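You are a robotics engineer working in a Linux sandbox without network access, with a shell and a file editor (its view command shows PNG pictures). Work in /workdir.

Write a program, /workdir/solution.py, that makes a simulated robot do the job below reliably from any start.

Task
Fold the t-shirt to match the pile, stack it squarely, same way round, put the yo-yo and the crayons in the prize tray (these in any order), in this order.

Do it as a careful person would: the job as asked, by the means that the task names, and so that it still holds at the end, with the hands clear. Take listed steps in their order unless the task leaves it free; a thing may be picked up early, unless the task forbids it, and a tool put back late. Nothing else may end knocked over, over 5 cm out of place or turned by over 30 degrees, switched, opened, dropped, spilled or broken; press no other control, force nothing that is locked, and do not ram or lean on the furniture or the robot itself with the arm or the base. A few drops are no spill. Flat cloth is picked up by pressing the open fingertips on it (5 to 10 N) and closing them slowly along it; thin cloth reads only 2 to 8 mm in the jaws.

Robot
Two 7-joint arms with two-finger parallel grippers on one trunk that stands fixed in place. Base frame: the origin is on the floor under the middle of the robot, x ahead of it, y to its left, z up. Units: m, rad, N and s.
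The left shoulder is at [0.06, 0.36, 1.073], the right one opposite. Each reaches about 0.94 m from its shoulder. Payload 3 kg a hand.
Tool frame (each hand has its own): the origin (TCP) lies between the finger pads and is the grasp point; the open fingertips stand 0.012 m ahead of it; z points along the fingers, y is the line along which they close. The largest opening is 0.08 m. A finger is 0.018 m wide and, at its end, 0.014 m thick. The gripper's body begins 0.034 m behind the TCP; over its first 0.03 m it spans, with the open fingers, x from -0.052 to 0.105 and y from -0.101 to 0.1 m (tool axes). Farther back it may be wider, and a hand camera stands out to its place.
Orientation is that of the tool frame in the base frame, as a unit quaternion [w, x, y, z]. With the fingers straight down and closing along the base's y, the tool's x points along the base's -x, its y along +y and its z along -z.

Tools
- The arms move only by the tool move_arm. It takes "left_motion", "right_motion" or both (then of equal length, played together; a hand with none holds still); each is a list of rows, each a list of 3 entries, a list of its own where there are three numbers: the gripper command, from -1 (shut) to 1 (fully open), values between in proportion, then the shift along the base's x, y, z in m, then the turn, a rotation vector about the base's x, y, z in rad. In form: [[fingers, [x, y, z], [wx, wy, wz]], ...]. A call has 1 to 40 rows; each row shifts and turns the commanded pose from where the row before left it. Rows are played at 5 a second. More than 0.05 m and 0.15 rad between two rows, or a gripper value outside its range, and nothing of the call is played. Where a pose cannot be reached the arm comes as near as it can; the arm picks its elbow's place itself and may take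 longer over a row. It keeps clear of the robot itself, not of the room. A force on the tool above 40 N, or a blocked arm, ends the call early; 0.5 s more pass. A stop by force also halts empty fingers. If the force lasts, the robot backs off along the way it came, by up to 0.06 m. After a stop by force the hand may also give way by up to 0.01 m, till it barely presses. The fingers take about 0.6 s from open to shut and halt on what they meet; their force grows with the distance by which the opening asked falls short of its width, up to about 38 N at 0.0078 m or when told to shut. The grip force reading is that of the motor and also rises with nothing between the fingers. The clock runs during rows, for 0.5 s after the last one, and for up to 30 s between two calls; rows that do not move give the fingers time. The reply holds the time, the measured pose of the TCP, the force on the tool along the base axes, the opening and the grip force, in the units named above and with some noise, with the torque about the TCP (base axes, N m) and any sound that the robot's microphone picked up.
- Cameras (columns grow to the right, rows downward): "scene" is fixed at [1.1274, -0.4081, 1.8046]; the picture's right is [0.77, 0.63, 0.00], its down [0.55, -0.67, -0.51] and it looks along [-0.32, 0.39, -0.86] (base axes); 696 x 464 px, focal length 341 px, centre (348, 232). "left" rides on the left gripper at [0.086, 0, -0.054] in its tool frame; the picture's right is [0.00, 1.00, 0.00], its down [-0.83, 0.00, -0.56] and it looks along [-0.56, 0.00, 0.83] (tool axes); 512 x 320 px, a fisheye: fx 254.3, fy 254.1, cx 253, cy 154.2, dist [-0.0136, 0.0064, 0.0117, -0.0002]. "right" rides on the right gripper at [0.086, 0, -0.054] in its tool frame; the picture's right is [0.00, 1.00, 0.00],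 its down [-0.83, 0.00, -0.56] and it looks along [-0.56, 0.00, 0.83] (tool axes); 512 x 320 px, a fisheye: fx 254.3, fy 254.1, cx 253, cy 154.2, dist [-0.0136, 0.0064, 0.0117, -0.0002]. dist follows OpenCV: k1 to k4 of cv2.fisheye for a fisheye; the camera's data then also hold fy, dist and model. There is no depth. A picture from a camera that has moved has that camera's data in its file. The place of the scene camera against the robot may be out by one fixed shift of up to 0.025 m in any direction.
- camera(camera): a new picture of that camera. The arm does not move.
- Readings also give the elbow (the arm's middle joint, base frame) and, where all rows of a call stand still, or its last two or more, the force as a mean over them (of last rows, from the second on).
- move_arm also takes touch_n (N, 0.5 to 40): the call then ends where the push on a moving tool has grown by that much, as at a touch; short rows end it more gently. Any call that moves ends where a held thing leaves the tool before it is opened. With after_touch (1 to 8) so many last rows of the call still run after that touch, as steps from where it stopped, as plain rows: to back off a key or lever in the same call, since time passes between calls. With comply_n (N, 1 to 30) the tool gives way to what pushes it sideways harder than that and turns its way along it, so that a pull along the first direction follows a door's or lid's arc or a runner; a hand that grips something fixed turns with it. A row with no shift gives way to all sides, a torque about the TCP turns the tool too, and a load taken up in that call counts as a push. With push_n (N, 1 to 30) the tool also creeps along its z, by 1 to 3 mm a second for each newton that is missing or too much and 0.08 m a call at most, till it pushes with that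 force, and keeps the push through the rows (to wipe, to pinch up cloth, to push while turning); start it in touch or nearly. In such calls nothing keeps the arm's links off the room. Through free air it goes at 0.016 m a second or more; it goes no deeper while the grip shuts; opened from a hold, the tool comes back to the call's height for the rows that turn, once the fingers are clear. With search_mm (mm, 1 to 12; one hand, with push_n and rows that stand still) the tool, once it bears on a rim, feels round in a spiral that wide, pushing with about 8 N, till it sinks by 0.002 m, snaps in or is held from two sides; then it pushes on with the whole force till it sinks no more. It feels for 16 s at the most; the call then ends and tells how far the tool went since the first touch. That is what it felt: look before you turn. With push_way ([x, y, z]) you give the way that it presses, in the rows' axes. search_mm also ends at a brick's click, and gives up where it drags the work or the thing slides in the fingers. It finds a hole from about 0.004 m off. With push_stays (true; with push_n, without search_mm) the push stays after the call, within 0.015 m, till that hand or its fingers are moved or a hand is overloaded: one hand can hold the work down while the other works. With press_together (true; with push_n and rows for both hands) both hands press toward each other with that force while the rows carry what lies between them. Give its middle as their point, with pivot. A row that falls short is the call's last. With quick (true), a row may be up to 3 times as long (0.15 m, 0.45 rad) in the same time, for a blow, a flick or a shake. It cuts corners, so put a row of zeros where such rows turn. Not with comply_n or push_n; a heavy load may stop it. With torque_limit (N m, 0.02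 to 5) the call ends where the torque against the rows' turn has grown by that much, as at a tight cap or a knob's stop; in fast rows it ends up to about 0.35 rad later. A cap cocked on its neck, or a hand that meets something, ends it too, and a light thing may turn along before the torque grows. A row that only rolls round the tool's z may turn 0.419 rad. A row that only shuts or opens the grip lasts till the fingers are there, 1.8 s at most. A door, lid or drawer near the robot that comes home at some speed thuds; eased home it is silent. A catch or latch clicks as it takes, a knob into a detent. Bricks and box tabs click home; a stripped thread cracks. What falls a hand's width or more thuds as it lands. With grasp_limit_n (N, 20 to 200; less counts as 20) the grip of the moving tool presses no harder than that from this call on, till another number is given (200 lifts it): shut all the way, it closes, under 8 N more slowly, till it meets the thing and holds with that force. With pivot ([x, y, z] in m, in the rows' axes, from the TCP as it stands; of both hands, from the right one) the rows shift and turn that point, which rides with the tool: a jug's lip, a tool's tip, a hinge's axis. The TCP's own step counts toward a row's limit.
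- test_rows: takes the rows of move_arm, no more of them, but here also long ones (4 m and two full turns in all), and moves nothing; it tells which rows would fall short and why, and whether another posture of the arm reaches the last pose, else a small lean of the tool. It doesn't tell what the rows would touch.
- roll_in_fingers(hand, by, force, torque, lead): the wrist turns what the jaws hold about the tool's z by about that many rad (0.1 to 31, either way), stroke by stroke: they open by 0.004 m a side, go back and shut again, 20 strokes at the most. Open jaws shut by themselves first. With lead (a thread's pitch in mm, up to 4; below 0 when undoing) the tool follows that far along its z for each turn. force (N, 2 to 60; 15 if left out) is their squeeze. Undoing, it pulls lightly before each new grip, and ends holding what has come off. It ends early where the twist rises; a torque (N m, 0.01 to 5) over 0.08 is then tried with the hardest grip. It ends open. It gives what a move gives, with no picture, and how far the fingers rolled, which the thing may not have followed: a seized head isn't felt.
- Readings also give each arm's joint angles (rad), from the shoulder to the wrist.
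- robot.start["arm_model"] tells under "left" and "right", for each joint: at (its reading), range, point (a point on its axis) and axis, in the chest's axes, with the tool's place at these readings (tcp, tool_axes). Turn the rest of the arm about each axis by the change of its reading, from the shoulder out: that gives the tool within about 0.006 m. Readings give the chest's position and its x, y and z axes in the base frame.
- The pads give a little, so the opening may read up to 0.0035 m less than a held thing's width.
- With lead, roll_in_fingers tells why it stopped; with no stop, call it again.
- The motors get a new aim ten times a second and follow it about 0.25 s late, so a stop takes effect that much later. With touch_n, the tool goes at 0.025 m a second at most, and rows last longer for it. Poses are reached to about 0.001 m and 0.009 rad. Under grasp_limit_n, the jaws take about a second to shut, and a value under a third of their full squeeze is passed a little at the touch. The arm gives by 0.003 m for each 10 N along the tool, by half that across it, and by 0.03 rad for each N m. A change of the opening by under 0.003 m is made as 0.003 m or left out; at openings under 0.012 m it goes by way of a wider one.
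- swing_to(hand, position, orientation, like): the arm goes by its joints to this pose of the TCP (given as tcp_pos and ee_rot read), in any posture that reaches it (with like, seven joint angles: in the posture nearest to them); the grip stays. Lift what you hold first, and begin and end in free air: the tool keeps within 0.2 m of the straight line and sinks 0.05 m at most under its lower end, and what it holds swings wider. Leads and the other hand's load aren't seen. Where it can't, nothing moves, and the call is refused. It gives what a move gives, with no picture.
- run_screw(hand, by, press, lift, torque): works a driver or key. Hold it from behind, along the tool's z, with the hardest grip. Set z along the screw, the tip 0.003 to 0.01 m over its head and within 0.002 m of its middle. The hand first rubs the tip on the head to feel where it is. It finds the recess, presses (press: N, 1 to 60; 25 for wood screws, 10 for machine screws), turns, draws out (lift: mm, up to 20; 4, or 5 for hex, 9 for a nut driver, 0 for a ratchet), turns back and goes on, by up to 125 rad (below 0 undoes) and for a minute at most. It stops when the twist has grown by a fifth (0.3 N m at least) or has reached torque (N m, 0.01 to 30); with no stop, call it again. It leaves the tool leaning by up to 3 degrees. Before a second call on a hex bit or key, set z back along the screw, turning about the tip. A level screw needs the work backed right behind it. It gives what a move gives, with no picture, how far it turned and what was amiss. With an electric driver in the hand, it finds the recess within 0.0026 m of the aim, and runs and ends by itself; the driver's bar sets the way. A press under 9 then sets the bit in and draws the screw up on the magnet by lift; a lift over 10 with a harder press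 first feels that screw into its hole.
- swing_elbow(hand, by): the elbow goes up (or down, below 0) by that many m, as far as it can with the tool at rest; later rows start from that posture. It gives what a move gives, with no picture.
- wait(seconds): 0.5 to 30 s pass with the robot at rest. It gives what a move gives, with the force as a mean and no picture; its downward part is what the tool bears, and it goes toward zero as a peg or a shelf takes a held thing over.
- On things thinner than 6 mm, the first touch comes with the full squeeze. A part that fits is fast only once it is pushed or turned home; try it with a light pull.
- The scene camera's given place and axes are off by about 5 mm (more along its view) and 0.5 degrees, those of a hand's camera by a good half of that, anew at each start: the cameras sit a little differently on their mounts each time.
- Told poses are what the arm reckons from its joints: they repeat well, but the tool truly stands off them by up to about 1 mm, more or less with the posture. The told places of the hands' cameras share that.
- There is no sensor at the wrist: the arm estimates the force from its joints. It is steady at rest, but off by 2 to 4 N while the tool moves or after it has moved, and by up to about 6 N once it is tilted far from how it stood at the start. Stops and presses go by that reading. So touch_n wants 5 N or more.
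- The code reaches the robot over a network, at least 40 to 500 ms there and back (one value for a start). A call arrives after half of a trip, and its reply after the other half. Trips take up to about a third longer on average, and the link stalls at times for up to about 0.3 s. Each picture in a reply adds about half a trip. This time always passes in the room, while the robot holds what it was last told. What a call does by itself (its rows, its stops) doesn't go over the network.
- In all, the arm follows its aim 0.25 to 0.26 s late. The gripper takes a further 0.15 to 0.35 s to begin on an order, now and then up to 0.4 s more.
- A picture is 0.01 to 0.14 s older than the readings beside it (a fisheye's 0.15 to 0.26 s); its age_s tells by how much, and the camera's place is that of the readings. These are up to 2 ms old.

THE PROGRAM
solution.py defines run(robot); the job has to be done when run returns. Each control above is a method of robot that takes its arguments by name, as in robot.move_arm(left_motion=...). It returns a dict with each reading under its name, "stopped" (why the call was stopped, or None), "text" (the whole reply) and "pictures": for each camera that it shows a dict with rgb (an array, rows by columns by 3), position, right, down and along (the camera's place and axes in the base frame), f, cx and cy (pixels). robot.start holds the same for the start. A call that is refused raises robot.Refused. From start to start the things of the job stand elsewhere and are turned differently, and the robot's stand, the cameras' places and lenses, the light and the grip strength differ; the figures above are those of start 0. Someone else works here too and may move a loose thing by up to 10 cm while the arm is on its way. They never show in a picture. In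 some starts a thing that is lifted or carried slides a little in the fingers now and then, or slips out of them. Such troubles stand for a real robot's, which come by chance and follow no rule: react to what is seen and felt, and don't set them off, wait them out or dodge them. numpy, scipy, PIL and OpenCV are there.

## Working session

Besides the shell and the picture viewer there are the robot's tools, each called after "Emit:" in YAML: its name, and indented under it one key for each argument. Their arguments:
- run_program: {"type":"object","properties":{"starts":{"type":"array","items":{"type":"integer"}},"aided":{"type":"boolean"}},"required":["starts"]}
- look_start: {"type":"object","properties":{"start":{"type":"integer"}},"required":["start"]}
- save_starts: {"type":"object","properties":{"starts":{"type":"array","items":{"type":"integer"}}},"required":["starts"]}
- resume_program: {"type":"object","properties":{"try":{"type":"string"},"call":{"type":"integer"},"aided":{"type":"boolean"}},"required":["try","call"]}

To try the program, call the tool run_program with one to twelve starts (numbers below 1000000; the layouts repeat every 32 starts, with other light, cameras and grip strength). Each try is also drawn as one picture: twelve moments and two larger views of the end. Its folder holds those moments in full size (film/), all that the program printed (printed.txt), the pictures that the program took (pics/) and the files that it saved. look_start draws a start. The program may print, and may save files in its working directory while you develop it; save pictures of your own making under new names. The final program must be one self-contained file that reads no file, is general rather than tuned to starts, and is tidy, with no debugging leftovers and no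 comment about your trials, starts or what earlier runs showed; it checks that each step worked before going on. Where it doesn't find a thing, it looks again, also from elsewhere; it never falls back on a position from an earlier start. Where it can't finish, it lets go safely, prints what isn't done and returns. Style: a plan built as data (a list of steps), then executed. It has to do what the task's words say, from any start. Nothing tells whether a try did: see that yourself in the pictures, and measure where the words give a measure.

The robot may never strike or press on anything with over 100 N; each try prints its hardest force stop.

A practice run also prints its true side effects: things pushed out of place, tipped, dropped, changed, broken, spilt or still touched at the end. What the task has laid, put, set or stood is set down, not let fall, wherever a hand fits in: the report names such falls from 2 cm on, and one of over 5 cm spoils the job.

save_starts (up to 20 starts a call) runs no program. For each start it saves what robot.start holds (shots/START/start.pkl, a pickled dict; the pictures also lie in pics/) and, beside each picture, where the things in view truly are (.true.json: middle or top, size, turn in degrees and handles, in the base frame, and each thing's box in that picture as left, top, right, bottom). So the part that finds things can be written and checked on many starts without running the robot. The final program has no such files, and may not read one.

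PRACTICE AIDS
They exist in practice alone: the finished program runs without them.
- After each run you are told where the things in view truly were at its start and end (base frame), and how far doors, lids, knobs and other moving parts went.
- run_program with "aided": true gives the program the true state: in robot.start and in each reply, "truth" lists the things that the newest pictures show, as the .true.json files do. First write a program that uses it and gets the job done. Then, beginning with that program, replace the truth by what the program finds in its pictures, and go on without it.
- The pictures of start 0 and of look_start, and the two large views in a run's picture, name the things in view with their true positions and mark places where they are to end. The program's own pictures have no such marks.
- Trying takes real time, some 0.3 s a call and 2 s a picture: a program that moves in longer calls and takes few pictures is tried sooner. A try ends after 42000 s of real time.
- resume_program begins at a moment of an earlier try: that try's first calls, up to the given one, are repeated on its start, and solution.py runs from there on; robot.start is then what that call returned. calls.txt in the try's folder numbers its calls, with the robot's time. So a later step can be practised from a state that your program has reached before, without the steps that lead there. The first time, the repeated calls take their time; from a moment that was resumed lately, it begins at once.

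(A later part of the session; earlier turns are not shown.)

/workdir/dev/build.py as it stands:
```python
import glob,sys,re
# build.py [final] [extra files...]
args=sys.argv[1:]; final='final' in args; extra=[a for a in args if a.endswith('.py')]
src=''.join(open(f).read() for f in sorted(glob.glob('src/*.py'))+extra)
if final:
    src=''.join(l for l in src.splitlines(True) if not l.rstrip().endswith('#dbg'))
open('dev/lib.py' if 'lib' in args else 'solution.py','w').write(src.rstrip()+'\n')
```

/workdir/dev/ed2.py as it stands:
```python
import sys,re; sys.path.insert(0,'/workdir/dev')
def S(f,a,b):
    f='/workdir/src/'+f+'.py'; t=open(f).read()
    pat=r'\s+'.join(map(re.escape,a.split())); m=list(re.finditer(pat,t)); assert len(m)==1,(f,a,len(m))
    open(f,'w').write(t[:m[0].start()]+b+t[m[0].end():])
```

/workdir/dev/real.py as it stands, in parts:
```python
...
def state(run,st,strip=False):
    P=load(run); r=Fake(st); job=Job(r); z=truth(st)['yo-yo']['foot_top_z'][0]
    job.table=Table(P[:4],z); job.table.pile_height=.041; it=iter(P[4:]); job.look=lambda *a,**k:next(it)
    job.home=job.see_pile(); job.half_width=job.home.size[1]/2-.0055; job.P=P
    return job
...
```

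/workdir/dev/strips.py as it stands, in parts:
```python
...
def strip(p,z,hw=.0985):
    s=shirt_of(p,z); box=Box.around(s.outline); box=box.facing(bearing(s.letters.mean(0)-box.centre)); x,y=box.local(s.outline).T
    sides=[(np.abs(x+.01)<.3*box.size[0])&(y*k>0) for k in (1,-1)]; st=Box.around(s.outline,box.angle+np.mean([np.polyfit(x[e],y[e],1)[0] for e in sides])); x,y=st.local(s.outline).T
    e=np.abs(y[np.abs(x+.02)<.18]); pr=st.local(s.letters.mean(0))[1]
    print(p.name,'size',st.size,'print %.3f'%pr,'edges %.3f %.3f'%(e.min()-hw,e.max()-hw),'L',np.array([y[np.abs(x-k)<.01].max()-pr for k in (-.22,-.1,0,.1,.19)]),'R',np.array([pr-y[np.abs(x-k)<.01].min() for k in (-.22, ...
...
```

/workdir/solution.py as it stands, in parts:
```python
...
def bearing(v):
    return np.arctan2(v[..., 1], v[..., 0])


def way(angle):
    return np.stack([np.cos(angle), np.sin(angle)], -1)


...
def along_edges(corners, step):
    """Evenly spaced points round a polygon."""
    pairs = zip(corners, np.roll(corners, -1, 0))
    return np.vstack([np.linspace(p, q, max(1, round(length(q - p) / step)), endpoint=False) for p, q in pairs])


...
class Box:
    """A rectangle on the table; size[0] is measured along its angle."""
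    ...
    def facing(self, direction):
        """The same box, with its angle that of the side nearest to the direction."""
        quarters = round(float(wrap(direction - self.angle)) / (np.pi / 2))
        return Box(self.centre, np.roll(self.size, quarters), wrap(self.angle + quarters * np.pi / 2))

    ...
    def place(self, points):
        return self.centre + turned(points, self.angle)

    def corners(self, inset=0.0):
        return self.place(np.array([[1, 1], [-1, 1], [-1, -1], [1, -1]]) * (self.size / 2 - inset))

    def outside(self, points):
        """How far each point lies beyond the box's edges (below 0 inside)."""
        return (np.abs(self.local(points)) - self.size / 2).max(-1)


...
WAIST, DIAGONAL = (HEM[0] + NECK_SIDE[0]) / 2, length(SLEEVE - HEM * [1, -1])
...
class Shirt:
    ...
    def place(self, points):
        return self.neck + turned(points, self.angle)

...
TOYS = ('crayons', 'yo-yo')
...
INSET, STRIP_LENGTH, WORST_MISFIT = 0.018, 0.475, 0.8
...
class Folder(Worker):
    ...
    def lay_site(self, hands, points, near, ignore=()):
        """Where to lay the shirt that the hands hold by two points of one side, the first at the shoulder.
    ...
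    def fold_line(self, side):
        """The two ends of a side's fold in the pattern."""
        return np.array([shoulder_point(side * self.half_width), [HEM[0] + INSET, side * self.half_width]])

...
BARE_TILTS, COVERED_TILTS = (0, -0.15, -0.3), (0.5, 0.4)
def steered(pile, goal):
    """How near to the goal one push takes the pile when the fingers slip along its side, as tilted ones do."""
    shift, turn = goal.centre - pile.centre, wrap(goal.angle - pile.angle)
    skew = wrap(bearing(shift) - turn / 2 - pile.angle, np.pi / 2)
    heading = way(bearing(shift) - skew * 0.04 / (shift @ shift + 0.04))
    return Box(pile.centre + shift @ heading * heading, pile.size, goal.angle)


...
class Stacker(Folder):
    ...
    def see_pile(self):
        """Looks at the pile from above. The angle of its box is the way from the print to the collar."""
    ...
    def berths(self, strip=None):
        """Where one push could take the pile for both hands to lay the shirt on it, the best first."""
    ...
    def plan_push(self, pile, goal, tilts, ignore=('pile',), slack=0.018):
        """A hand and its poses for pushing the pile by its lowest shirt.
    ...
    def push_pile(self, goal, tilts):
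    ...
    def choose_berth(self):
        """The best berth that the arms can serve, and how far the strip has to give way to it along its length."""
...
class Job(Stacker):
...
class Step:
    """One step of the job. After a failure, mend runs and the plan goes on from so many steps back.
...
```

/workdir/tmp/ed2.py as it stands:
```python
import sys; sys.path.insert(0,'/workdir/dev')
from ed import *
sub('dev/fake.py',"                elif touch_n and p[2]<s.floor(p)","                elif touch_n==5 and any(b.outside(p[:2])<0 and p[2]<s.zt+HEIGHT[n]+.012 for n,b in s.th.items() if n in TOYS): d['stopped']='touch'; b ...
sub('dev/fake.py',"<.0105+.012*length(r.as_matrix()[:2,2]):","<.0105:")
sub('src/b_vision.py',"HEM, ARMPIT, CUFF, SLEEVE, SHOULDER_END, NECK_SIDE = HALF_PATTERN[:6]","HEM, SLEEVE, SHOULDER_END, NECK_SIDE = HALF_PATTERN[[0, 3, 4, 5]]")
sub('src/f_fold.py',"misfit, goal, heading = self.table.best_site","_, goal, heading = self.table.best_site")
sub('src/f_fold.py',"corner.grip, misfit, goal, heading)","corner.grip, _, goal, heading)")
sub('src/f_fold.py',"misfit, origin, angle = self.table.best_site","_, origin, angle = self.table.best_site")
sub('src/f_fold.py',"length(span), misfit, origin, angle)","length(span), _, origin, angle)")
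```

```bash
cd /workdir && grep "^push\|^pile\|^final\|^STEP\|^park" tmp/f_start1008/log.txt | cut -c1-200 | tail -32; sed -n 1,297p src/h_toys.py
```

```text
STEP find the things on the table
STEP feel the height of the table
STEP measure the pile
pile Box(centre=array([ 0.426, -0.985]), size=array([0.24 , 0.214]), angle=np.float64(0.20539773052144739))
STEP choose where to spread the shirt
STEP move the toys out of the way
park crayons Box(centre=array([ 0.449, -0.264]), size=array([0.473, 0.528]), angle=np.float64(4.759564253385056)) (np.float64(0.018195961426078888), 'right', array([ 0.544, -0.112,  0.754,  1.571, -0.
park yo-yo Box(centre=array([ 0.449, -0.264]), size=array([0.473, 0.528]), angle=np.float64(4.759564253385056)) (np.float64(0.012349961470437968), 'right', array([ 0.639, -0.346,  0.754,  0.262, -0.  
STEP lay the shirt flat
STEP fold its sides under
STEP see that they are even
STEP slide the pile to where both hands reach it
push right [ 0.436 -1.101  0.756  1.731  0.08  -0.494] [ 0.396 -0.561  0.756  1.731  0.08  -0.494]
pile Box(centre=array([ 0.345, -0.459]), size=array([0.239, 0.214]), angle=np.float64(0.20758376965748182))
STEP fold the shirt in half onto the pile
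STEP see that it lies neatly
final [0.239 0.214] [-0.111 -0.1  ] [0.115 0.102] size [0.226 0.201] out/edge/mid/turn [0.001 0.008 0.002 0.003] widths [0.199 0.2   0.2  ]
STEP bring the tray within reach
STEP slide the pile back
final [-0.081  0.525] 0.0021860391360344344 size [0.226 0.201]
STEP slide the pile back
final [-0.081  0.525] 0.0021860391360344344 size [0.226 0.201]
STEP slide the pile back
final [-0.081  0.525] 0.0021860391360344344 size [0.226 0.201]
STEP slide the pile back
final [-0.081  0.525] 0.0021860391360344344 size [0.226 0.201]
STEP slide the pile back
STEP put the crayons in the tray
STEP put the yo-yo in the tray
STEP see that both toys lie in the tray
STEP take the hands away


# ---------------------------------------------------------------- the toys

TOY_FORCE, TOY_GRIP = 20, 0.018
# A toy is set down on the tray's floor, or let go just over it where the rim is in the way of a far-leaning hand.
TRAY_FLOORS = (0.004, 0.012, 0.02)
# A toy in a corner of the tray has its middle this far from the edges.
NOOK = 0.042
CARRY_HEIGHT = 0.042
LIFTED = np.array([0, 0, CARRY_HEIGHT, 0, 0, 0])


def is_round(toy):
    return toy.size[0] < 1.3 * toy.size[1]


def rim_of(toy):
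    """Points round a toy, from its middle."""
    if is_round(toy):
        return way(np.arange(8) * np.pi / 4) * toy.size[1] / 2
    return along_edges(toy.corners(), 0.02) - toy.centre


def extra_height(name, toy):
    """A toy that looks hardly wider than it is thick stands on its edge."""
    return 0.021 * (toy.size[1] < HEIGHT[name] + 0.011)


def snug_gap(toy):
    return min(WIDE_OPEN, toy.size[1] + (0.016 if is_round(toy) else 0.01))


def lies_within(tray, toy):
    return tray.outside(toy.centre + rim_of(toy)).max() < 0.002


def overhang(tray, toy):
    """The way in which a toy sticks out over the tray's rim."""
    outline = tray.local(toy.centre + rim_of(toy))
    return unit(turned((outline - np.clip(outline, 0.005 - tray.size / 2, tray.size / 2 - 0.005)).sum(0), tray.angle))


def strain(hand, position, lean):
    """The cost of reaching beyond what is easy; it is over 1 for what is out of reach."""
    return 4 * overstretch(hand, position, lean) + 10 * (overstretch(hand, position, lean, UTMOST_STRETCH) > 0)


class Job(Stacker):
    def locate(self, name, picture):
        """Updates a thing's place from a picture that shows the whole of it."""
        view = picture.from_above(self.table.z + 0.7 * HEIGHT[name])
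        found = [blob for blob in things_in(view, name, self.table.from_edge > -0.02)[:1] if wholly_seen(blob, view)]
        if found:
            self.table.things[name] = Box.around(GRID[found[0]])
            log('   found', name, self.table.things[name]); draw(self, picture, None, along_edges(self.table.things[name].corners(), 0.008), 0.7 * HEIGHT[name], self.table.things[name].centre, (150, 120))  #dbg
        return bool(found)

    def find(self, name):
        last, extent = self.table.things[name].centre, self.table.extent
        sweep = [(extent.place(extent.size * share), 0.55) for share in product((0.1, -0.2), (0.25, 0, -0.25))]
        for target, height in [(last, 0.32), (last + [0.05, 0], 0.55), *sweep]:
            if self.locate(name, self.look(target, height)):
                if length(self.table.things[name].centre - target) > 0.04 or height > 0.4:
                    self.locate(name, self.look(self.table.things[name].centre, 0.32))
                return self.table.things[name]
        raise Trouble(f'the {name} is not in sight')

    def find_toys(self):
        return {name: self.find(name) for name in TOYS}

    def grasps(self, name, hand):
        """The best ways to take the toy, and nothing else, across its width: (cost, tilt, pose) for each tilt.

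        It may also be taken short of its middle."""
        toy, found = self.table.things[name], []
        closings = way(np.arange(0, np.pi, np.pi / 12) if is_round(toy) else np.array([toy.angle + np.pi / 2]))
        yaws = np.concatenate([yaws_for(hand, toy.centre, closing) for closing in closings])
        off_middle = np.clip(0.011 - reach_to_spare(hand, toy.centre, RAISED_REACH), 0.25 * toy.size[0] - 0.003, 0.022)
        floor = TRAY_FLOORS[0] * (self.table.things['tray'].outside(toy.centre) < 0)
        z = self.table.z + floor + TOY_GRIP + 0.7 * extra_height(name, toy)

        def cost(pose):
            wide, snug = (self.table.straddles(pose, gap, [name]) for gap in (WIDE_OPEN, snug_gap(toy)))
            return (strain(hand, pose[:3], pose[4:]) + 10 * self.table.clash(pose, 0, [name]) + 0.02 * wide + snug
                    + 0.004 * abs(pose[3] - middle_yaw(hand, pose)))
        for tilt, short in [*product(np.arange(-0.7, 0.45, 0.1), [0]), *product((-0.7, -0.6, -0.45, 0), [off_middle])]:
            poses = [np.r_[toy.centre + short * way(yaw), z, yaw, tilt * way(yaw)] for yaw in yaws]
            costs = [cost(pose) for pose in poses]
            if min(costs) < 1:
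                found.append((min(costs) + 0.03 * abs(tilt) + short, tilt, poses[np.argmin(costs)]))
        return found

    def plan_carry(self, name, places, misfit, floors=(0,)):
        """The best (cost, hand, pose to take, pose to put) for moving a toy to one of the places, keeping it level.

        misfit(places, rim) rates the places, given the outline of the toy and the fingers about its middle.
        The floors are the heights at which it may be let go."""
        toy, plans = self.table.things[name], []
        for hand in SIDE:
            for (cost, tilt, take), twist in product(self.grasps(name, hand), np.arange(-2.55, 2.6, 0.15)):
                yaw = middle_yaw(hand, places.mean(0)) + twist
                put = np.r_[turned(take[:2] - toy.centre, yaw - take[3]), take[2], yaw, tilt * way(yaw)]
                fingers = Box(put[:2], np.array([0.022, toy.size[1] + 0.04]), yaw).corners()
                fits = (cost + misfit(places, np.vstack([turned(rim_of(toy), yaw - take[3]), fingers]))
                        + 0.002 * abs(yaw - take[3]))
                fits += 10 * (np.abs(yaw - middle_yaw(hand, places)) > YAW_PLAY)
                for floor in floors:
                    shifts = at_height(places, floor)
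                    costs = fits + 3 * (floor - floors[0]) + strain(hand, put[:3] + shifts, put[4:])
                    best = np.argsort(costs)[:25]
                    if costs[best[0]] < min([1] + [plan[0] for plan in plans]):
                        costs = costs[best] + 20 * self.table.clash(put, toy.size[1] + 0.008, [name], shifts[best])
                        plans.append((costs.min(), hand, take, put + np.pad(shifts[best[costs.argmin()]], (0, 3))))
        return min(plans, key=lambda plan: plan[0], default=None)

    def slide(self, name, pulls):
        """Presses lightly on a toy that cannot be taken where it lies, and slides it by the best of the pulls."""
        arms, table, toy = self.arms, self.table, self.table.things[name]
        hand = min(SIDE, key=lambda hand: length(toy.centre - SHOULDER[hand][:2]))
        outward, middle = bearing(toy.centre - SHOULDER[hand][:2]), middle_yaw(hand, toy.centre)
        spots = toy.centre + np.vstack([[0, 0], rim_of(Box(toy.centre, toy.size - 0.03, toy.angle))])

        def cost(pose):
            barred = table.clash(pose, 0, [name]) > 0 or abs(pose[3] - middle) > YAW_PLAY
            return (strain(hand, pose[:3], pose[4:]) + 10 * barred + length(pose[:2] - toy.centre)
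                    + 0.1 * length(pose[4:] - 0.7 * way(outward)))
        top, tilts = table.z + HEIGHT[name] + extra_height(name, toy), (0, 0.55, 0.7, 0.82)
        press = min((np.r_[spot, top + fingertip_drop(tilt), middle + wrap(angle + np.pi - middle), tilt * way(angle)]
                     for spot, tilt, angle in product(spots, tilts, angles_about(outward, 0.6))), key=cost)

        def freedom(shift):
            on_the_way = np.outer((0.2, 0.5, 1), shift)
            room = table.room(toy.centre + rim_of(toy) + on_the_way[:, None, :2], [name]).min(1)
            spare = reach_to_spare(hand, toy.centre + shift[:2], UPRIGHT_REACH)
            return (np.minimum(0.03, room).sum() + min(0.1, spare) / 2
                    - 5 * table.clash(press, 0, [name], on_the_way).max())
        pull = max(at_height(pulls, 0), key=freedom)
        log('slide', name, hand, press, pull)  #dbg
        if cost(press) > 1:
            raise OutOfReach(f'no hand gets at the {name}')
        arms.gap[hand] = 0.015
        arms.travel({**ASIDE, hand: shifted(hand, press, [0, 0, 0.045])}, table.z + 0.14)
        if not arms.move({hand: press - [0, 0, 0.008, 0, 0, 0]}, speed=0.008, touch_n=5):
            raise Trouble(f'the fingers did not meet the {name}')
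        arms.move({hand: arms.pose(hand) + np.pad(pull, (0, 3))}, speed=0.04, push_n=5, push_way=[0, 0, -1])
        arms.move({hand: arms.pose(hand) + LIFTED}, speed=0.1)
        toy.centre = toy.centre + pull[:2]

    def draw_tray_in(self):
        """Where the hands do not reach two of the tray's corners, one hooks its near rim and draws it in a little."""
        arms, table, tray = self.arms, self.table, self.find('tray')
        hand = max(SIDE, key=lambda hand: reach_to_spare(hand, tray.centre))
        if np.sum(reach_to_spare(hand, tray.corners(NOOK), RAISED_REACH) > 0) > 1:
            return
        face = tray.facing(bearing(tray.centre - SHOULDER[hand][:2]))
        inside = at_height(face.place([0.026 - face.size[0] / 2, 0]), table.z + HEIGHT['tray'])
        middle = middle_yaw(hand, inside)
        yaw = middle + np.clip(wrap(face.angle + np.pi - middle), -YAW_PLAY, YAW_PLAY)
        hook = pose_at(hand, inside, yaw, limits=UTMOST_STRETCH)
        path = [hook, hook - np.pad(0.036 * way(face.angle), (0, 4))]
        log('draw_tray_in', hook, strain(hand, hook[:3], hook[4:]), [table.clash(pose, PINCH_GAP, ['tray']) for pose in path])  #dbg
        if strain(hand, inside, hook[4:]) < 1 and not any(table.clash(pose, PINCH_GAP, ['tray']) for pose in path):
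            arms.gap[hand] = PINCH_GAP
            arms.travel({**ASIDE, hand: hook + LIFTED}, table.z + 0.14)
            arms.move({hand: path}, speed=0.02, touch_n=10)
            arms.move({hand: arms.pose(hand) + LIFTED}, speed=0.05)

    def way_between(self, name, hand, take, put):
        """Poses low over the table, by way of a point that keeps hand and toy off other things."""
        vias = np.vstack([(take + put)[:2] / 2, GRID[::16, ::16][self.table.from_edge[::16, ::16] > 0.03]])
        costs, poses = 0.01 * (length(vias - take[:2]) + length(vias - put[:2])), []
        shunned = [toy for toy in TOYS if toy != name] + (['pile'] if self.on_pile else ['pile', 'shirt'])
        for share in np.linspace(0, 1, 13):
            pose = take + share * (put - take) + LIFTED
            pose[4:] = turned(take[4:], pose[3] - take[3])
            shifts = at_height((vias - vias[0]) * (1 - abs(2 * share - 1)), 0)
            places = pose[:3] + shifts
            costs += (self.table.clash(pose, WIDE_OPEN, [name], shifts - [0, 0, 0.01])
                      + 3 * overstretch(hand, places, pose[4:]))
            for other in shunned:
                costs += np.maximum(0.055 - self.table.things[other].outside(places[:, :2]), 0)
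            poses.append(pose + np.pad(shifts, ((0, 0), (0, 3))))
        return np.array(poses)[:, costs.argmin()]

    def check_grip(self, name, hand):
        if (abs(self.arms.width(hand) - self.table.things[name].size[1]) > 0.015
                or 'left the tool' in self.arms.reading['text']):
            raise Trouble(f'the {name} is not in the jaws')

    def set_down(self, name, hand, put):
        """Lowers the hand. Where it meets something, it tries again a little nearer to the tray's middle.

        A toy that has tilted in the jaws lands early, but still lower than it would on the rim."""
        arms, tray = self.arms, self.table.things['tray']
        inward = -np.sign(tray.local(put[:2]))
        for nudge in np.array([[0, 0], [0.007, 0.007], [0.007, -0.007]]):
            early = 0.021 * (nudge.any() or is_round(self.table.things[name]))
            spot = put + np.pad(turned(nudge * inward, tray.angle), (0, 4))
            if nudge.any():
                arms.move({hand: [arms.pose(hand) + LIFTED / 4, spot + LIFTED]}, speed=0.05)
            arms.move({hand: spot - [0, 0, 0.001, 0, 0, 0]}, speed=0.012, touch_n=7)
            if arms.pose(hand)[2] < max(put[2] + 0.0065, self.table.z + TOY_GRIP + early):
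                return True
            self.check_grip(name, hand)
        return False

    def carry(self, name, hand, take, put):
        arms, toy = self.arms, self.table.things[name]
        log('carry', name, hand, take, put)  #dbg
        arms.gap[hand] = snug_gap(toy) if self.table.straddles(take, WIDE_OPEN, [name]) else WIDE_OPEN
        arms.travel({**ASIDE, hand: shifted(hand, take, -0.06 * tool_axes(take)[:, 2])}, self.table.z + 0.14)
        arms.move({hand: take}, speed=0.02, touch_n=10)
        view = arms.picture(hand, arms.gap[hand]).from_above(take[2])
        between = view['seen'] & (length(GRID - toy.centre) < 0.02)
        log('   between', between.sum(), view['table'][between].sum())  #dbg
        if length((arms.pose(hand) - take)[:3]) > 0.006 or (view['table'] & between).sum() > 0.6 * between.sum():
            raise Trouble(f'the {name} is not between the fingers')
        arms.jaws([hand], 0, grasp_limit_n=TOY_FORCE)
        self.check_grip(name, hand)
        arms.move({hand: self.way_between(name, hand, take, put)}, speed=0.15, ease=2)
        self.check_grip(name, hand)
        if not self.set_down(name, hand, put):
            arms.move({hand: self.way_between(name, hand, put, take) + LIFTED / 2}, speed=0.15, ease=2)
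            raise Trouble(f'something is in the way of the {name}')
        arms.jaws([hand], arms.width(hand) + 0.01)
        arms.move({hand: arms.pose(hand) + 1.5 * LIFTED}, speed=0.1)
        turn = put[3] - take[3]
        self.table.things[name] = Box(put[:2] + turned(toy.centre - take[:2], turn), toy.size, toy.angle + turn)

    def put_in_tray(self, name):
        """The first toy has to leave room for the second. Where no hand reaches both a toy and the tray, the toy is
        passed on by way of the table."""
        others, shifted_in_tray = [self.table.things[other] for other in TOYS if other != name], False
        for _ in range(6):
            tray, toy = self.find('tray'), self.find(name)
            nearest = max(SIDE, key=lambda hand: reach_to_spare(hand, tray.centre))
            nooks, is_first = tray.corners(NOOK), any(tray.outside(other.centre) > 0 for other in others)
            remote = 4 * np.maximum(0.03 - reach_to_spare(nearest, nooks), 0)

            def room_left(outlines):
                return length(outlines[..., None, :] - nooks).min(-2)

            def in_tray(spots, rim):
                outline = spots[:, None] + rim
                margins = [tray.size[i] / 2 - 0.005 - np.abs(tray.local(outline)[..., i]).max(1) for i in (0, 1)]
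                margins = np.array(margins + [other.outside(outline).min(1) for other in others])
                tight = 10 * np.maximum(0.003 - margins, 0) + np.maximum(0.011 - margins, 0)
                hogging = np.interp(room_left(outline), (0, 0.047, 0.06), (0.24, 0.006, 0)) + remote - remote.min()
                return tight.sum(0) + is_first * hogging.min(-1)

            def on_table(spots, rim):
                spare = np.minimum(self.table.room(spots, [name]), reach_to_spare(nearest, spots, UPRIGHT_REACH))
                return 3 * np.maximum(0.13 - spare, 0) + 0.02 * length(spots - tray.centre)
            inside = tray.outside(toy.centre) < -0.012
            leaves_room = not is_first or room_left(toy.centre + rim_of(toy)).max() > 0.036
            if inside and lies_within(tray, toy) and (shifted_in_tray or leaves_room):
                return
            plan = self.plan_carry(name, GRID[::2, ::2][tray.outside(GRID[::2, ::2]) < -0.02], in_tray, TRAY_FLOORS)
            hard_to_take = (reach_to_spare(nearest, toy.centre, UPRIGHT_REACH) < 0.08
                            or self.table.room(toy.centre, [name]) < 0.08)
            if hard_to_take and not inside and (not plan or plan[0] > 0.08):
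                plan = self.plan_carry(name, GRID[::8, ::8][self.table.from_edge[::8, ::8] > 0.1], on_table)
            log('plan', plan)  #dbg
            shifted_in_tray = inside
            if inside and (not plan or plan[0] > 0.25):
                if lies_within(tray, toy):
                    return
                self.slide(name, [-0.03 * overhang(tray, toy)])
            elif plan:
                self.carry(name, *plan[1:])
            elif hard_to_take:
                self.slide(name, 0.11 * way(np.arange(0, 2 * np.pi, 0.15)))
            else:
                raise OutOfReach('the tray is out of reach')
        raise Trouble(f'the {name} is not in the tray')

    def check_tray(self):
        tray = self.find('tray')
        for name, toy in self.find_toys().items():
            if not lies_within(tray, toy):
                raise Trouble(f'the {name} is not in the tray')

    def back_off(self):
        """Sets down what the hands hold and takes them away."""
        arms = self.arms
        shut = [hand for hand in SIDE if not arms.gap[hand]]
        for hand in shut:
            arms.jaws([hand], 0)
            if arms.width(hand) > 0.025:
                arms.touch_down(hand, arms.pose(hand)[2] - self.table.z - 0.015)
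        if high := [hand for hand in shut if arms.pose(hand)[2] > self.table.z + 0.1]:
            arms.move({hand: shifted(hand, arms.pose(hand), [0, 0, self.table.z + 0.09 - arms.pose(hand)[2]])
                       for hand in high}, speed=0.12)
        if shut:
            self.let_go(shut)
```

```bash
cd /workdir && python3 - <<'E'
import sys; sys.path.insert(0,'dev')
from ed2 import S
S('g_stack','BARE_TILTS, COVERED_TILTS = (0, -0.15, -0.3, -0.5), (0.5, 0.4)','BARE_TILTS, FAR_TILTS, COVERED_TILTS = (0, -0.15, -0.3), (-0.42, -0.5), (0.5, 0.4)')
S('g_stack','''choices = sorted(product(asides, (True, False), tilts, hands), key=lambda choice: choice[2] == BARE_TILTS[-1])
        for aside, camera_high, tilt, (hand, yaw) in choices:''','''for aside, camera_high, tilt, (hand, yaw) in product(asides, (True, False), tilts, hands):''')
S('g_stack','''if berth is pile or (self.plan_push(pile, berth, BARE_TILTS, ignore) and
                                 self.plan_push(berth, steered(berth, self.home), COVERED_TILTS, ignore, slack=0.005)):''','''pushes = (pile, berth, BARE_TILTS), (berth, steered(berth, self.home), COVERED_TILTS)
            if berth is pile or all(self.plan_push(*push, ignore, slack=0.005) for push in pushes):''')
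S('g_stack','range(-31, 32)','range(-28, 29)')
S('g_stack','np.clip(balanced + np.array([0, 0.025, -0.025]), -0.045, 0.045)','np.clip(balanced + np.array([0, 1, -1]) * (0.04 if tilts == FAR_TILTS else 0.025), -0.045, 0.045)')
S('g_stack','''def fetch_pile(self):''','''def draw_pile_in(self):
        """A pile that lies too far off for upright fingers is first drawn a little nearer by slanting ones."""
        pile = self.table.things['pile']
        if not any(self.berths()):
            face = pile.facing(bearing(self.strip.centre - pile.centre))
            self.push_pile(Box(face.place([0.13, 0]), pile.size, pile.angle), FAR_TILTS)
            self.see_pile()

    def fetch_pile(self):''')
S('i_plan',"""Step('slide the pile to where both hands reach it',""","""Step('bring the pile within reach', Job.draw_pile_in, tries=1),
    Step('slide the pile to where both hands reach it',""")
S('h_toys','(self.berth or self.home).corners()]))','(self.berth or Box(area.centre, self.home.size, 0)).corners()]))')
S('f_fold','0.018, 0.475, 0.95','0.018, 0.475, 0.8')
S('g_stack','misfit > 0.75 * WORST_MISFIT','misfit > WORST_MISFIT - 0.1')
E
python3 dev/build.py lib >/dev/null; cp old/solution_final_040.py solution.py; OMP_NUM_THREADS=1 python3 dev/t_fake.py 400 1008 1040 1104 | cut -c1-400; grep -h "^berth\|plan_lay\|^push\|^pile" tmp/f_start{400,1008,1040,1104}/log.txt | cut -c1-170; diff -r old/src_040 src | grep -c '^>'
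```

```text
400 32s sim466 cr17 yr17 diag flat!leaf side strip one!edge turned cr17 cr37 yr21 toys2 off[0.013 0.004] All done.
1008 32s sim488 cr17 yr17 diag flat!leaf side strip one!edge turned cr17 cr37 yr21 toys2 off[0.013 0.006] All done.
1040 30s sim461 cr17 yr17 diag flat side strip one!edge turned cr17 cr37 yr21 toys2 off[0.013 0.005] All done.
1104 31s sim499 cr17 yr17 diag flat side strip one!edge turned cr17 cr21 cr25 yr21 toys2 off[0.014 0.004] All done.
pile Box(centre=array([ 0.429, -0.975]), size=array([0.24 , 0.215]), angle=np.float64(0.08731486555252888))
berth Box(centre=array([ 0.429, -0.415]), size=array([0.24 , 0.215]), angle=np.float64(0.23731486555252887))
plan_lay ('right', 'left') 0.43067682044008393 [ 0.475 -0.495] -1.5399010865350498 [-1.    -0.031]
berth Box(centre=array([ 0.429, -0.435]), size=array([0.24 , 0.215]), angle=np.float64(0.23731486555252887)) [-0.004  0.23 ] [np.float64(1.05)]
push right [ 0.424 -1.092  0.755  1.613  0.013 -0.3  ] [ 0.441 -0.552  0.755  1.763  0.057 -0.294]
pile Box(centre=array([ 0.409, -0.442]), size=array([0.239, 0.214]), angle=np.float64(0.2363390018562601))
push right [ 0.384 -0.329  0.755  1.852  0.139 -0.48 ] [ 0.429 -0.858  0.755  1.703  0.066 -0.496]
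pile Box(centre=array([ 0.426, -0.985]), size=array([0.24 , 0.214]), angle=np.float64(0.20539773052144739))
berth None
plan_lay ('right', 'left') 0.33766256503130315 [ 0.475 -0.495] -1.52362105379453 [-0.999 -0.047]
push right [ 0.45  -1.098  0.754  1.731  0.067 -0.415] [ 0.423 -0.971  0.754  1.731  0.067 -0.415]
pile Box(centre=array([ 0.405, -0.859]), size=array([0.24 , 0.215]), angle=np.float64(0.2070253547111629))
berth Box(centre=array([ 0.385, -0.439]), size=array([0.24 , 0.215]), angle=np.float64(0.2070253547111629)) [-0.005  0.22 ] [np.float64(0.94), np.float64(0.94), np.float6
push right [ 0.412 -0.977  0.75   1.733 -0.     0.   ] [ 0.392 -0.557  0.75   1.733 -0.     0.   ]
pile Box(centre=array([ 0.37 , -0.446]), size=array([0.24 , 0.215]), angle=np.float64(0.2059291809617294))
push right [ 0.371 -0.327  0.752  1.822  0.124 -0.484] [ 0.433 -0.865  0.752  1.821  0.124 -0.484]
pile Box(centre=array([ 0.426, -0.911]), size=array([0.24 , 0.215]), angle=np.float64(0.17149389221100275))
berth Box(centre=array([ 0.446, -0.391]), size=array([0.24 , 0.215]), angle=np.float64(0.17149389221100275))
plan_lay ('right', 'left') 0.4484896901439097 [ 0.475 -0.495] -1.5386972628209286 [-0.999 -0.032]
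berth Box(centre=array([ 0.386, -0.451]), size=array([0.24 , 0.215]), angle=np.float64(0.17149389221100275)) [-0.007  0.2  ] [np.float64(0.99), np.float64(0.99), np.float
push right [ 0.437 -1.027  0.752  1.697 -0.     0.   ] [ 0.397 -0.567  0.752  1.697 -0.     0.   ]
pile Box(centre=array([ 0.381, -0.456]), size=array([0.239, 0.215]), angle=np.float64(0.17451859406381676))
push right [ 0.361 -0.342  0.754  1.79   0.109 -0.488] [ 0.412 -0.795  0.754  1.787  0.107 -0.488]
pile Box(centre=array([ 0.429, -0.988]), size=array([0.239, 0.215]), angle=np.float64(-0.21189521108048126))
berth Box(centre=array([ 0.429, -0.428]), size=array([0.239, 0.215]), angle=np.float64(0.3881047889195187))
plan_lay ('right', 'left') 0.4320114353661806 [ 0.475 -0.495] -1.5391863045014453 [-1.    -0.032]
berth Box(centre=array([ 0.429, -0.448]), size=array([0.239, 0.215]), angle=np.float64(0.3881047889195187)) [-0.001  0.23 ] [np.float64(1.1)]
push right [ 0.379 -1.096  0.751  1.314 -0.076 -0.29 ] [ 0.449 -0.565  0.751  1.914  0.101 -0.283]
pile Box(centre=array([ 0.422, -0.454]), size=array([0.239, 0.214]), angle=np.float64(0.38298766504666837))
push right [ 0.387 -0.343  0.751  1.999  0.208 -0.455] [ 0.466 -0.876  0.751  1.404 -0.083 -0.493]
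26
```

```bash
cd /workdir && python3 - <<'E'
import sys; sys.path.insert(0,'dev')
from ed2 import S
S('g_stack','(-0.42, -0.5), (0.5, 0.4)','(-0.3, -0.4, -0.5), (0.5, 0.4)')
S('g_stack','if not any(self.berths()):','if not self.berth and self.strip.outside(pile.centre) > 0.34:')
S('g_stack','''def fetch_pile(self):
        berth, shift''','''def fetch_pile(self):
        self.draw_pile_in()
        berth, shift''')
S('i_plan',"""Step('bring the pile within reach', Job.draw_pile_in, tries=1),
    Step('slide the pile to where both hands reach it',""","""Step('slide the pile to where both hands reach it',""")
E
python3 dev/build.py lib >/dev/null; cat > tmp/a.py <<'E'
import sys,time; sys.path.insert(0,'/workdir/dev')
from real import *
for run,st in (('052_start416',416),('052_start418',418),('047_start400',400),('045_start272',400)):
    job=state(run,st); job.berth=next(job.berths(),None); print(run,job.berth)
    m,neck,a=job.lay_site(('right','left'),job.fold_line(-1),job.home.centre,TOYS); print(m,neck,a)
    for n,p in zip(TOYS,([.68,-.62],[.76,-.62])): job.table.things[n].centre=np.array(p)
    job.strip=Box(neck+WAIST*way(a),np.array([.475,.2]),a); job.shirt=type('S',(),{'outline':along_edges(job.strip.corners(),.005)}); job.table.things['shirt']=job.strip
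    def push(goal,tilts):
        p=job.plan_push(job.table.things['pile'],goal,tilts); print('PUSH',p and p[1][1]); job.table.things['pile']=goal
    job.push_pile=push; job.see_pile=lambda:0; job.draw_pile_in()
    try: job.choose_berth()
    except Trouble as e: print(e)
E
OMP_NUM_THREADS=1 python3 tmp/a.py | cut -c1-220 | grep -v "^ \|^\[\|^pile"; python3 dev/build.py
```

```text
052_start416 Box(centre=array([ 0.426, -0.373]), size=array([0.231, 0.208]), angle=np.float64(0.010934654724078813))
0.5993131416429106 [ 0.475 -0.495] 4.728012709323775
berth Box(centre=array([ 0.426, -0.453]), size=array([0.231, 0.208]), angle=np.float64(0.3109346547240788)) [-0.003  0.2  ] [np.float64(1.0), np.float64(0.96), np.float64(1.01), np.float64(1.14), np.float64(0.96), np.flo
052_start418 Box(centre=array([ 0.422, -0.376]), size=array([0.23 , 0.208]), angle=np.float64(0.0))
0.605044820288369 [ 0.46  -0.495] 4.603649316757609
berth Box(centre=array([ 0.382, -0.436]), size=array([0.23 , 0.208]), angle=np.float64(0.15)) [0.022 0.199] [np.float64(0.97), np.float64(0.95), np.float64(1.03), np.float64(0.96), np.float64(1.0), np.float64(1.03), np.f
047_start400 None
0.5179509435568979 [ 0.46  -0.555] 4.641930952565009
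PUSH [ 0.449 -1.126  0.759  1.693  0.061 -0.496]
berth Box(centre=array([ 0.425, -0.447]), size=array([0.235, 0.208]), angle=np.float64(0.3177008018046733)) [0.018 0.259] [np.float64(0.99), np.float64(0.96), np.float64(1.05)]
045_start272 None
0.6142062989865572 [ 0.46 -0.57] 4.636576891897622
PUSH [ 0.456 -1.125  0.759  1.705  0.067 -0.496]
berth Box(centre=array([ 0.39 , -0.448]), size=array([0.232, 0.204]), angle=np.float64(0.1790395763303354)) [0.02  0.269] [np.float64(1.01), np.float64(1.0), np.float64(1.1)]
```

Emit:
run_program:
  starts: [416,418,226,1026,400,272,1008,1040,360,40]

```text
start 416: the program ran to its end; ended at 485 s after 190 calls; force stops 0; side effects: none; picture: runs/054_start416/film.png
truly, at the start (base frame, m): orange t-shirt middle [0.423, -0.251, 0.761], its own corners (two of the hem, then the upper outer ends) [[0.439, -0.309, 0.74], [0.396, -0.277, 0.736], [0.457, -0.245, 0.736], [0.277, -0.236, 0.742]], the middle of its top edge [0.389, -0.207, 0.736], 21% lying open; yo-yo middle [0.652, -0.279, 0.751], turned -23.0 degrees; tray top [0.671, -0.827, 0.739], turned -122.0 degrees; crayons middle [0.652, -0.121, 0.745], turned 99.0 degrees; pizza box leaflet middle [0.812, -0.248, 0.867], turned -89.0 degrees
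truly, at the end (base frame, m): orange t-shirt middle [0.407, -0.891, 0.789], its own corners (two of the hem, then the upper outer ends) [[0.544, -0.836, 0.785], [0.543, -0.938, 0.778], [0.441, -0.913, 0.788], [0.457, -0.883, 0.788]], the middle of its top edge [0.517, -0.906, 0.795], 28% lying open; yo-yo middle [0.655, -0.856, 0.755], turned -2.0 degrees; tray top [0.671, -0.827, 0.739], turned -122.0 degrees; crayons middle [0.692, -0.8, 0.749], turned 144.0 degrees
Trouble: the yo-yo is not between the fingers
All done.

start 418: the program ran to its end; ended at 503 s after 203 calls; force stops 0; side effects: none; picture: runs/054_start418/film.png
truly, at the start (base frame, m): orange t-shirt middle [0.46, -0.161, 0.765], its own corners (two of the hem, then the upper outer ends) [[0.483, -0.216, 0.744], [0.436, -0.189, 0.741], [0.493, -0.151, 0.74], [0.314, -0.162, 0.746]], the middle of its top edge [0.421, -0.121, 0.741], 20% lying open; yo-yo middle [0.672, -0.224, 0.755], turned 78.0 degrees; tray top [0.653, -0.85, 0.743], turned -76.0 degrees; crayons middle [0.652, -0.076, 0.749], turned 54.0 degrees
truly, at the end (base frame, m): orange t-shirt middle [0.375, -0.856, 0.794], its own corners (two of the hem, then the upper outer ends) [[0.499, -0.776, 0.786], [0.503, -0.875, 0.789], [0.412, -0.854, 0.788], [0.421, -0.848, 0.786]], the middle of its top edge [0.488, -0.866, 0.796], 29% lying open; yo-yo middle [0.664, -0.885, 0.759], turned 5.0 degrees; tray top [0.653, -0.85, 0.743], turned -76.0 degrees; crayons middle [0.649, -0.819, 0.753], turned 13.0 degrees
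Trouble: the pile is not back in its place
Trouble: the pile is not back in its place
Trouble: the pile is not back in its place
Trouble: the pile is not back in its place
Trouble: the pile is not back in its place
Not done: slide the pile back

start 226: the program ran to its end; ended at 49 s after 19 calls; force stops 0; side effects: none; picture: runs/054_start226/film.png
truly, at the start (base frame, m): orange t-shirt middle [0.504, -0.216, 0.766], its own corners (two of the hem, then the upper outer ends) [[0.527, -0.271, 0.745], [0.48, -0.245, 0.741], [0.537, -0.206, 0.74], [0.358, -0.218, 0.746]], the middle of its top edge [0.465, -0.176, 0.741], 20% lying open; yo-yo middle [0.716, -0.28, 0.755], turned 78.0 degrees; tray top [0.696, -0.905, 0.743], turned -76.0 degrees; crayons middle [0.696, -0.132, 0.749], turned 54.0 degrees
truly, at the end (base frame, m): orange t-shirt middle [0.504, -0.216, 0.766], its own corners (two of the hem, then the upper outer ends) [[0.527, -0.271, 0.745], [0.48, -0.245, 0.741], [0.537, -0.206, 0.74], [0.358, -0.218, 0.746]], the middle of its top edge [0.465, -0.176, 0.741], 20% lying open; yo-yo middle [0.716, -0.28, 0.755], turned 78.0 degrees; tray top [0.696, -0.905, 0.743], turned -76.0 degrees; crayons middle [0.696, -0.132, 0.749], turned 54.0 degrees
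Trouble: there is no room within reach to spread the shirt
Not done: choose where to spread the shirt; move the toys out of the way; lay the shirt flat; fold its sides under; see that they are even; slide the pile to where both hands reach it; fold the shirt in half onto the pile; see that it lies neatly; bring the tray within reach; put the crayons in the tray; put the yo-yo in the tray; see that both toys lie in the tray

start 1026: the program ran to its end; ended at 48 s after 18 calls; force stops 0; side effects: none; picture: runs/054_start1026/film.png
truly, at the start (base frame, m): orange t-shirt middle [0.504, -0.216, 0.768], its own corners (two of the hem, then the upper outer ends) [[0.527, -0.271, 0.747], [0.48, -0.245, 0.743], [0.537, -0.206, 0.743], [0.358, -0.218, 0.749]], the middle of its top edge [0.465, -0.176, 0.743], 20% lying open; yo-yo middle [0.716, -0.28, 0.757], turned 78.0 degrees; tray top [0.696, -0.905, 0.745], turned -76.0 degrees; crayons middle [0.696, -0.132, 0.751], turned 54.0 degrees; folded orange t-shirt middle [0.385, -0.909, 0.773], turned -90.0 degrees
truly, at the end (base frame, m): orange t-shirt middle [0.504, -0.216, 0.768], its own corners (two of the hem, then the upper outer ends) [[0.527, -0.271, 0.747], [0.48, -0.245, 0.743], [0.537, -0.206, 0.743], [0.358, -0.218, 0.749]], the middle of its top edge [0.465, -0.176, 0.743], 20% lying open; yo-yo middle [0.716, -0.28, 0.757], turned 78.0 degrees; tray top [0.696, -0.905, 0.745], turned -76.0 degrees; crayons middle [0.696, -0.132, 0.751], turned 54.0 degrees
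Trouble: there is no room within reach to spread the shirt
Not done: choose where to spread the shirt; move the toys out of the way; lay the shirt flat; fold its sides under; see that they are even; slide the pile to where both hands reach it; fold the shirt in half onto the pile; see that it lies neatly; bring the tray within reach; put the crayons in the tray; put the yo-yo in the tray; see that both toys lie in the tray

start 400: the program ran to its end; ended at 395 s after 163 calls; force stops 0; side effects: fd tee on the floor; picture: runs/054_start400/film.png
truly, at the start (base frame, m): orange t-shirt middle [0.427, -0.283, 0.765], its own corners (two of the hem, then the upper outer ends) [[0.454, -0.336, 0.745], [0.405, -0.314, 0.741], [0.459, -0.271, 0.74], [0.281, -0.297, 0.746]], the middle of its top edge [0.385, -0.246, 0.741], 20% lying open; yo-yo middle [0.639, -0.346, 0.755], turned 154.0 degrees; tray top [0.72, -0.882, 0.743], turned -62.0 degrees; crayons middle [0.544, -0.112, 0.749], turned -93.0 degrees; pizza box leaflet middle [0.827, -0.268, 0.872], turned -86.0 degrees
truly, at the end (base frame, m): orange t-shirt middle [0.482, -0.023, 0.027], its own corners (two of the hem, then the upper outer ends) [[0.561, -0.015, 0.051], [0.485, -0.052, 0.002], [0.393, -0.068, 0.038], [0.485, -0.049, 0.05]], the middle of its top edge [0.396, 0.055, 0.001], 23% lying open; yo-yo middle [0.68, -0.717, 0.755], turned -126.0 degrees; tray top [0.72, -0.882, 0.743], turned -62.0 degrees; crayons middle [0.799, -0.737, 0.749], turned -38.0 degrees
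Trouble: the shirt is not in sight
Trouble: the left hand holds no cloth
Trouble: the left hand holds no cloth
Not done: slide the pile to where both hands reach it; fold the shirt in half onto the pile; see that it lies neatly; bring the tray within reach; put the crayons in the tray; put the yo-yo in the tray; see that both toys lie in the tray

start 272: the program ran to its end; ended at 480 s after 169 calls; force stops 0; side effects: none; picture: runs/054_start272/film.png
truly, at the start (base frame, m): orange t-shirt middle [0.427, -0.283, 0.764], its own corners (two of the hem, then the upper outer ends) [[0.454, -0.336, 0.743], [0.405, -0.314, 0.739], [0.459, -0.271, 0.739], [0.281, -0.297, 0.744]], the middle of its top edge [0.385, -0.246, 0.739], 20% lying open; yo-yo middle [0.639, -0.346, 0.753], turned 154.0 degrees; tray top [0.72, -0.882, 0.741], turned -62.0 degrees; crayons middle [0.544, -0.112, 0.747], turned -93.0 degrees
truly, at the end (base frame, m): orange t-shirt middle [0.502, -0.055, 0.674], its own corners (two of the hem, then the upper outer ends) [[0.554, -0.034, 0.462], [0.488, -0.028, 0.451], [0.405, -0.102, 0.739], [0.477, -0.125, 0.745]], the middle of its top edge [0.515, -0.204, 0.739], 24% lying open; yo-yo middle [0.699, -0.721, 0.753], turned -153.0 degrees; tray top [0.72, -0.882, 0.741], turned -62.0 degrees; crayons middle [0.877, -0.599, 0.747], turned -12.0 degrees
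Trouble: a move ended early (stopped in row 6 (right hand): the held thing left the tool; the commanded pose is now the measured one)
Trouble: a move ended early (stopped in row 18 (right hand): the held thing left the tool; the commanded pose is now the measured one)
  return _methods._mean(a, axis=axis, dtype=dtype,
  ret = ret.dtype.type(ret / rcount)
Trouble: the cloth is out of reach
Trouble: there is no room for the pile where both hands reach
Trouble: there is no room for the pile where both hands reach
Not done: slide the pile to where both hands reach it; fold the shirt in half onto the pile; see that it lies neatly; bring the tray within reach; put the crayons in the tray; put the yo-yo in the tray; see that both toys lie in the tray

start 1008: the program ran to its end; ended at 454 s after 138 calls; force stops 0; side effects: none; picture: runs/054_start1008/film.png
truly, at the start (base frame, m): orange t-shirt middle [0.427, -0.283, 0.763], its own corners (two of the hem, then the upper outer ends) [[0.454, -0.336, 0.742], [0.405, -0.314, 0.738], [0.459, -0.271, 0.738], [0.281, -0.297, 0.743]], the middle of its top edge [0.385, -0.246, 0.738], 20% lying open; yo-yo middle [0.639, -0.346, 0.752], turned 154.0 degrees; tray top [0.72, -0.882, 0.74], turned -62.0 degrees; crayons middle [0.544, -0.112, 0.746], turned -93.0 degrees
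truly, at the end (base frame, m): orange t-shirt middle [0.494, -0.058, 0.674], its own corners (two of the hem, then the upper outer ends) [[0.534, -0.032, 0.457], [0.476, -0.027, 0.455], [0.428, -0.088, 0.737], [0.441, -0.125, 0.739]], the middle of its top edge [0.509, -0.209, 0.738], 24% lying open; yo-yo middle [0.682, -0.717, 0.752], turned -179.0 degrees; tray top [0.72, -0.882, 0.74], turned -62.0 degrees; crayons middle [0.876, -0.6, 0.746], turned -13.0 degrees
  return _methods._mean(a, axis=axis, dtype=dtype,
  ret = ret.dtype.type(ret / rcount)
Trouble: the cloth is out of reach
Trouble: there is no room for the pile where both hands reach
Trouble: there is no room for the pile where both hands reach
Not done: slide the pile to where both hands reach it; fold the shirt in half onto the pile; see that it lies neatly; bring the tray within reach; put the crayons in the tray; put the yo-yo in the tray; see that both toys lie in the tray

start 1040: the program ran to its end; ended at 450 s after 170 calls; force stops 0; side effects: fd tee on the floor; picture: runs/054_start1040/film.png
truly, at the start (base frame, m): orange t-shirt middle [0.427, -0.283, 0.765], its own corners (two of the hem, then the upper outer ends) [[0.454, -0.336, 0.744], [0.405, -0.314, 0.74], [0.459, -0.271, 0.74], [0.281, -0.297, 0.745]], the middle of its top edge [0.385, -0.246, 0.74], 20% lying open; yo-yo middle [0.639, -0.346, 0.754], turned 154.0 degrees; tray top [0.72, -0.882, 0.742], turned -62.0 degrees; crayons middle [0.544, -0.112, 0.748], turned -93.0 degrees; pizza box leaflet middle [0.827, -0.268, 0.871], turned -86.0 degrees
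truly, at the end (base frame, m): orange t-shirt middle [0.368, -0.015, 0.028], its own corners (two of the hem, then the upper outer ends) [[0.365, 0.055, 0.0], [0.308, 0.006, -0.001], [0.385, -0.087, 0.005], [0.42, -0.105, 0.009]], the middle of its top edge [0.341, -0.087, 0.002], 18% lying open; yo-yo middle [0.702, -0.658, 0.754], turned 147.0 degrees; tray top [0.72, -0.882, 0.742], turned -62.0 degrees; crayons middle [0.781, -0.579, 0.748], turned -91.0 degrees
Trouble: the shirt is not in sight
Trouble: the left hand holds no cloth
Trouble: the left hand holds no cloth
Not done: slide the pile to where both hands reach it; fold the shirt in half onto the pile; see that it lies neatly; bring the tray within reach; put the crayons in the tray; put the yo-yo in the tray; see that both toys lie in the tray

start 360: the program ran to its end; ended at 573 s after 212 calls; force stops 0; side effects: none; picture: runs/054_start360/film.png
truly, at the start (base frame, m): orange t-shirt middle [0.5, -0.196, 0.769], its own corners (two of the hem, then the upper outer ends) [[0.535, -0.245, 0.749], [0.484, -0.229, 0.745], [0.531, -0.179, 0.744], [0.358, -0.23, 0.75]], the middle of its top edge [0.454, -0.166, 0.745], 20% lying open; yo-yo middle [0.715, -0.259, 0.759], turned 98.0 degrees; tray top [0.756, -0.786, 0.747], turned -65.0 degrees; crayons middle [0.671, -0.15, 0.753], turned -95.0 degrees; pizza box leaflet middle [0.868, -0.187, 0.876], turned -88.0 degrees
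truly, at the end (base frame, m): orange t-shirt middle [0.5, -0.907, 0.797], its own corners (two of the hem, then the upper outer ends) [[0.599, -0.833, 0.797], [0.618, -0.905, 0.793], [0.549, -0.905, 0.79], [0.532, -0.85, 0.802]], the middle of its top edge [0.606, -0.853, 0.793], 28% lying open; yo-yo middle [0.74, -0.745, 0.763], turned 58.0 degrees; tray top [0.756, -0.786, 0.747], turned -65.0 degrees; crayons middle [0.766, -0.816, 0.757], turned -29.0 degrees
Trouble: a move ended early (stopped in row 5 (right hand): the held thing left the tool; the commanded pose is now the measured one)
All done.

start 40: the program ran to its end; ended at 586 s after 191 calls; force stops 0; side effects: none; picture: runs/054_start40/film.png
truly, at the start (base frame, m): orange t-shirt middle [0.549, -0.145, 0.764], its own corners (two of the hem, then the upper outer ends) [[0.584, -0.193, 0.743], [0.532, -0.178, 0.739], [0.579, -0.128, 0.739], [0.407, -0.179, 0.745]], the middle of its top edge [0.502, -0.114, 0.739], 20% lying open; yo-yo middle [0.764, -0.208, 0.754], turned 98.0 degrees; tray top [0.804, -0.734, 0.742], turned -65.0 degrees; crayons middle [0.72, -0.098, 0.748], turned -95.0 degrees
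truly, at the end (base frame, m): orange t-shirt middle [0.573, -0.852, 0.792], its own corners (two of the hem, then the upper outer ends) [[0.685, -0.777, 0.802], [0.717, -0.866, 0.792], [0.608, -0.854, 0.784], [0.607, -0.829, 0.791]], the middle of its top edge [0.674, -0.814, 0.799], 28% lying open; yo-yo middle [0.787, -0.698, 0.758], turned 55.0 degrees; tray top [0.804, -0.734, 0.742], turned -65.0 degrees; crayons middle [0.808, -0.765, 0.752], turned -31.0 degrees
All done.
```

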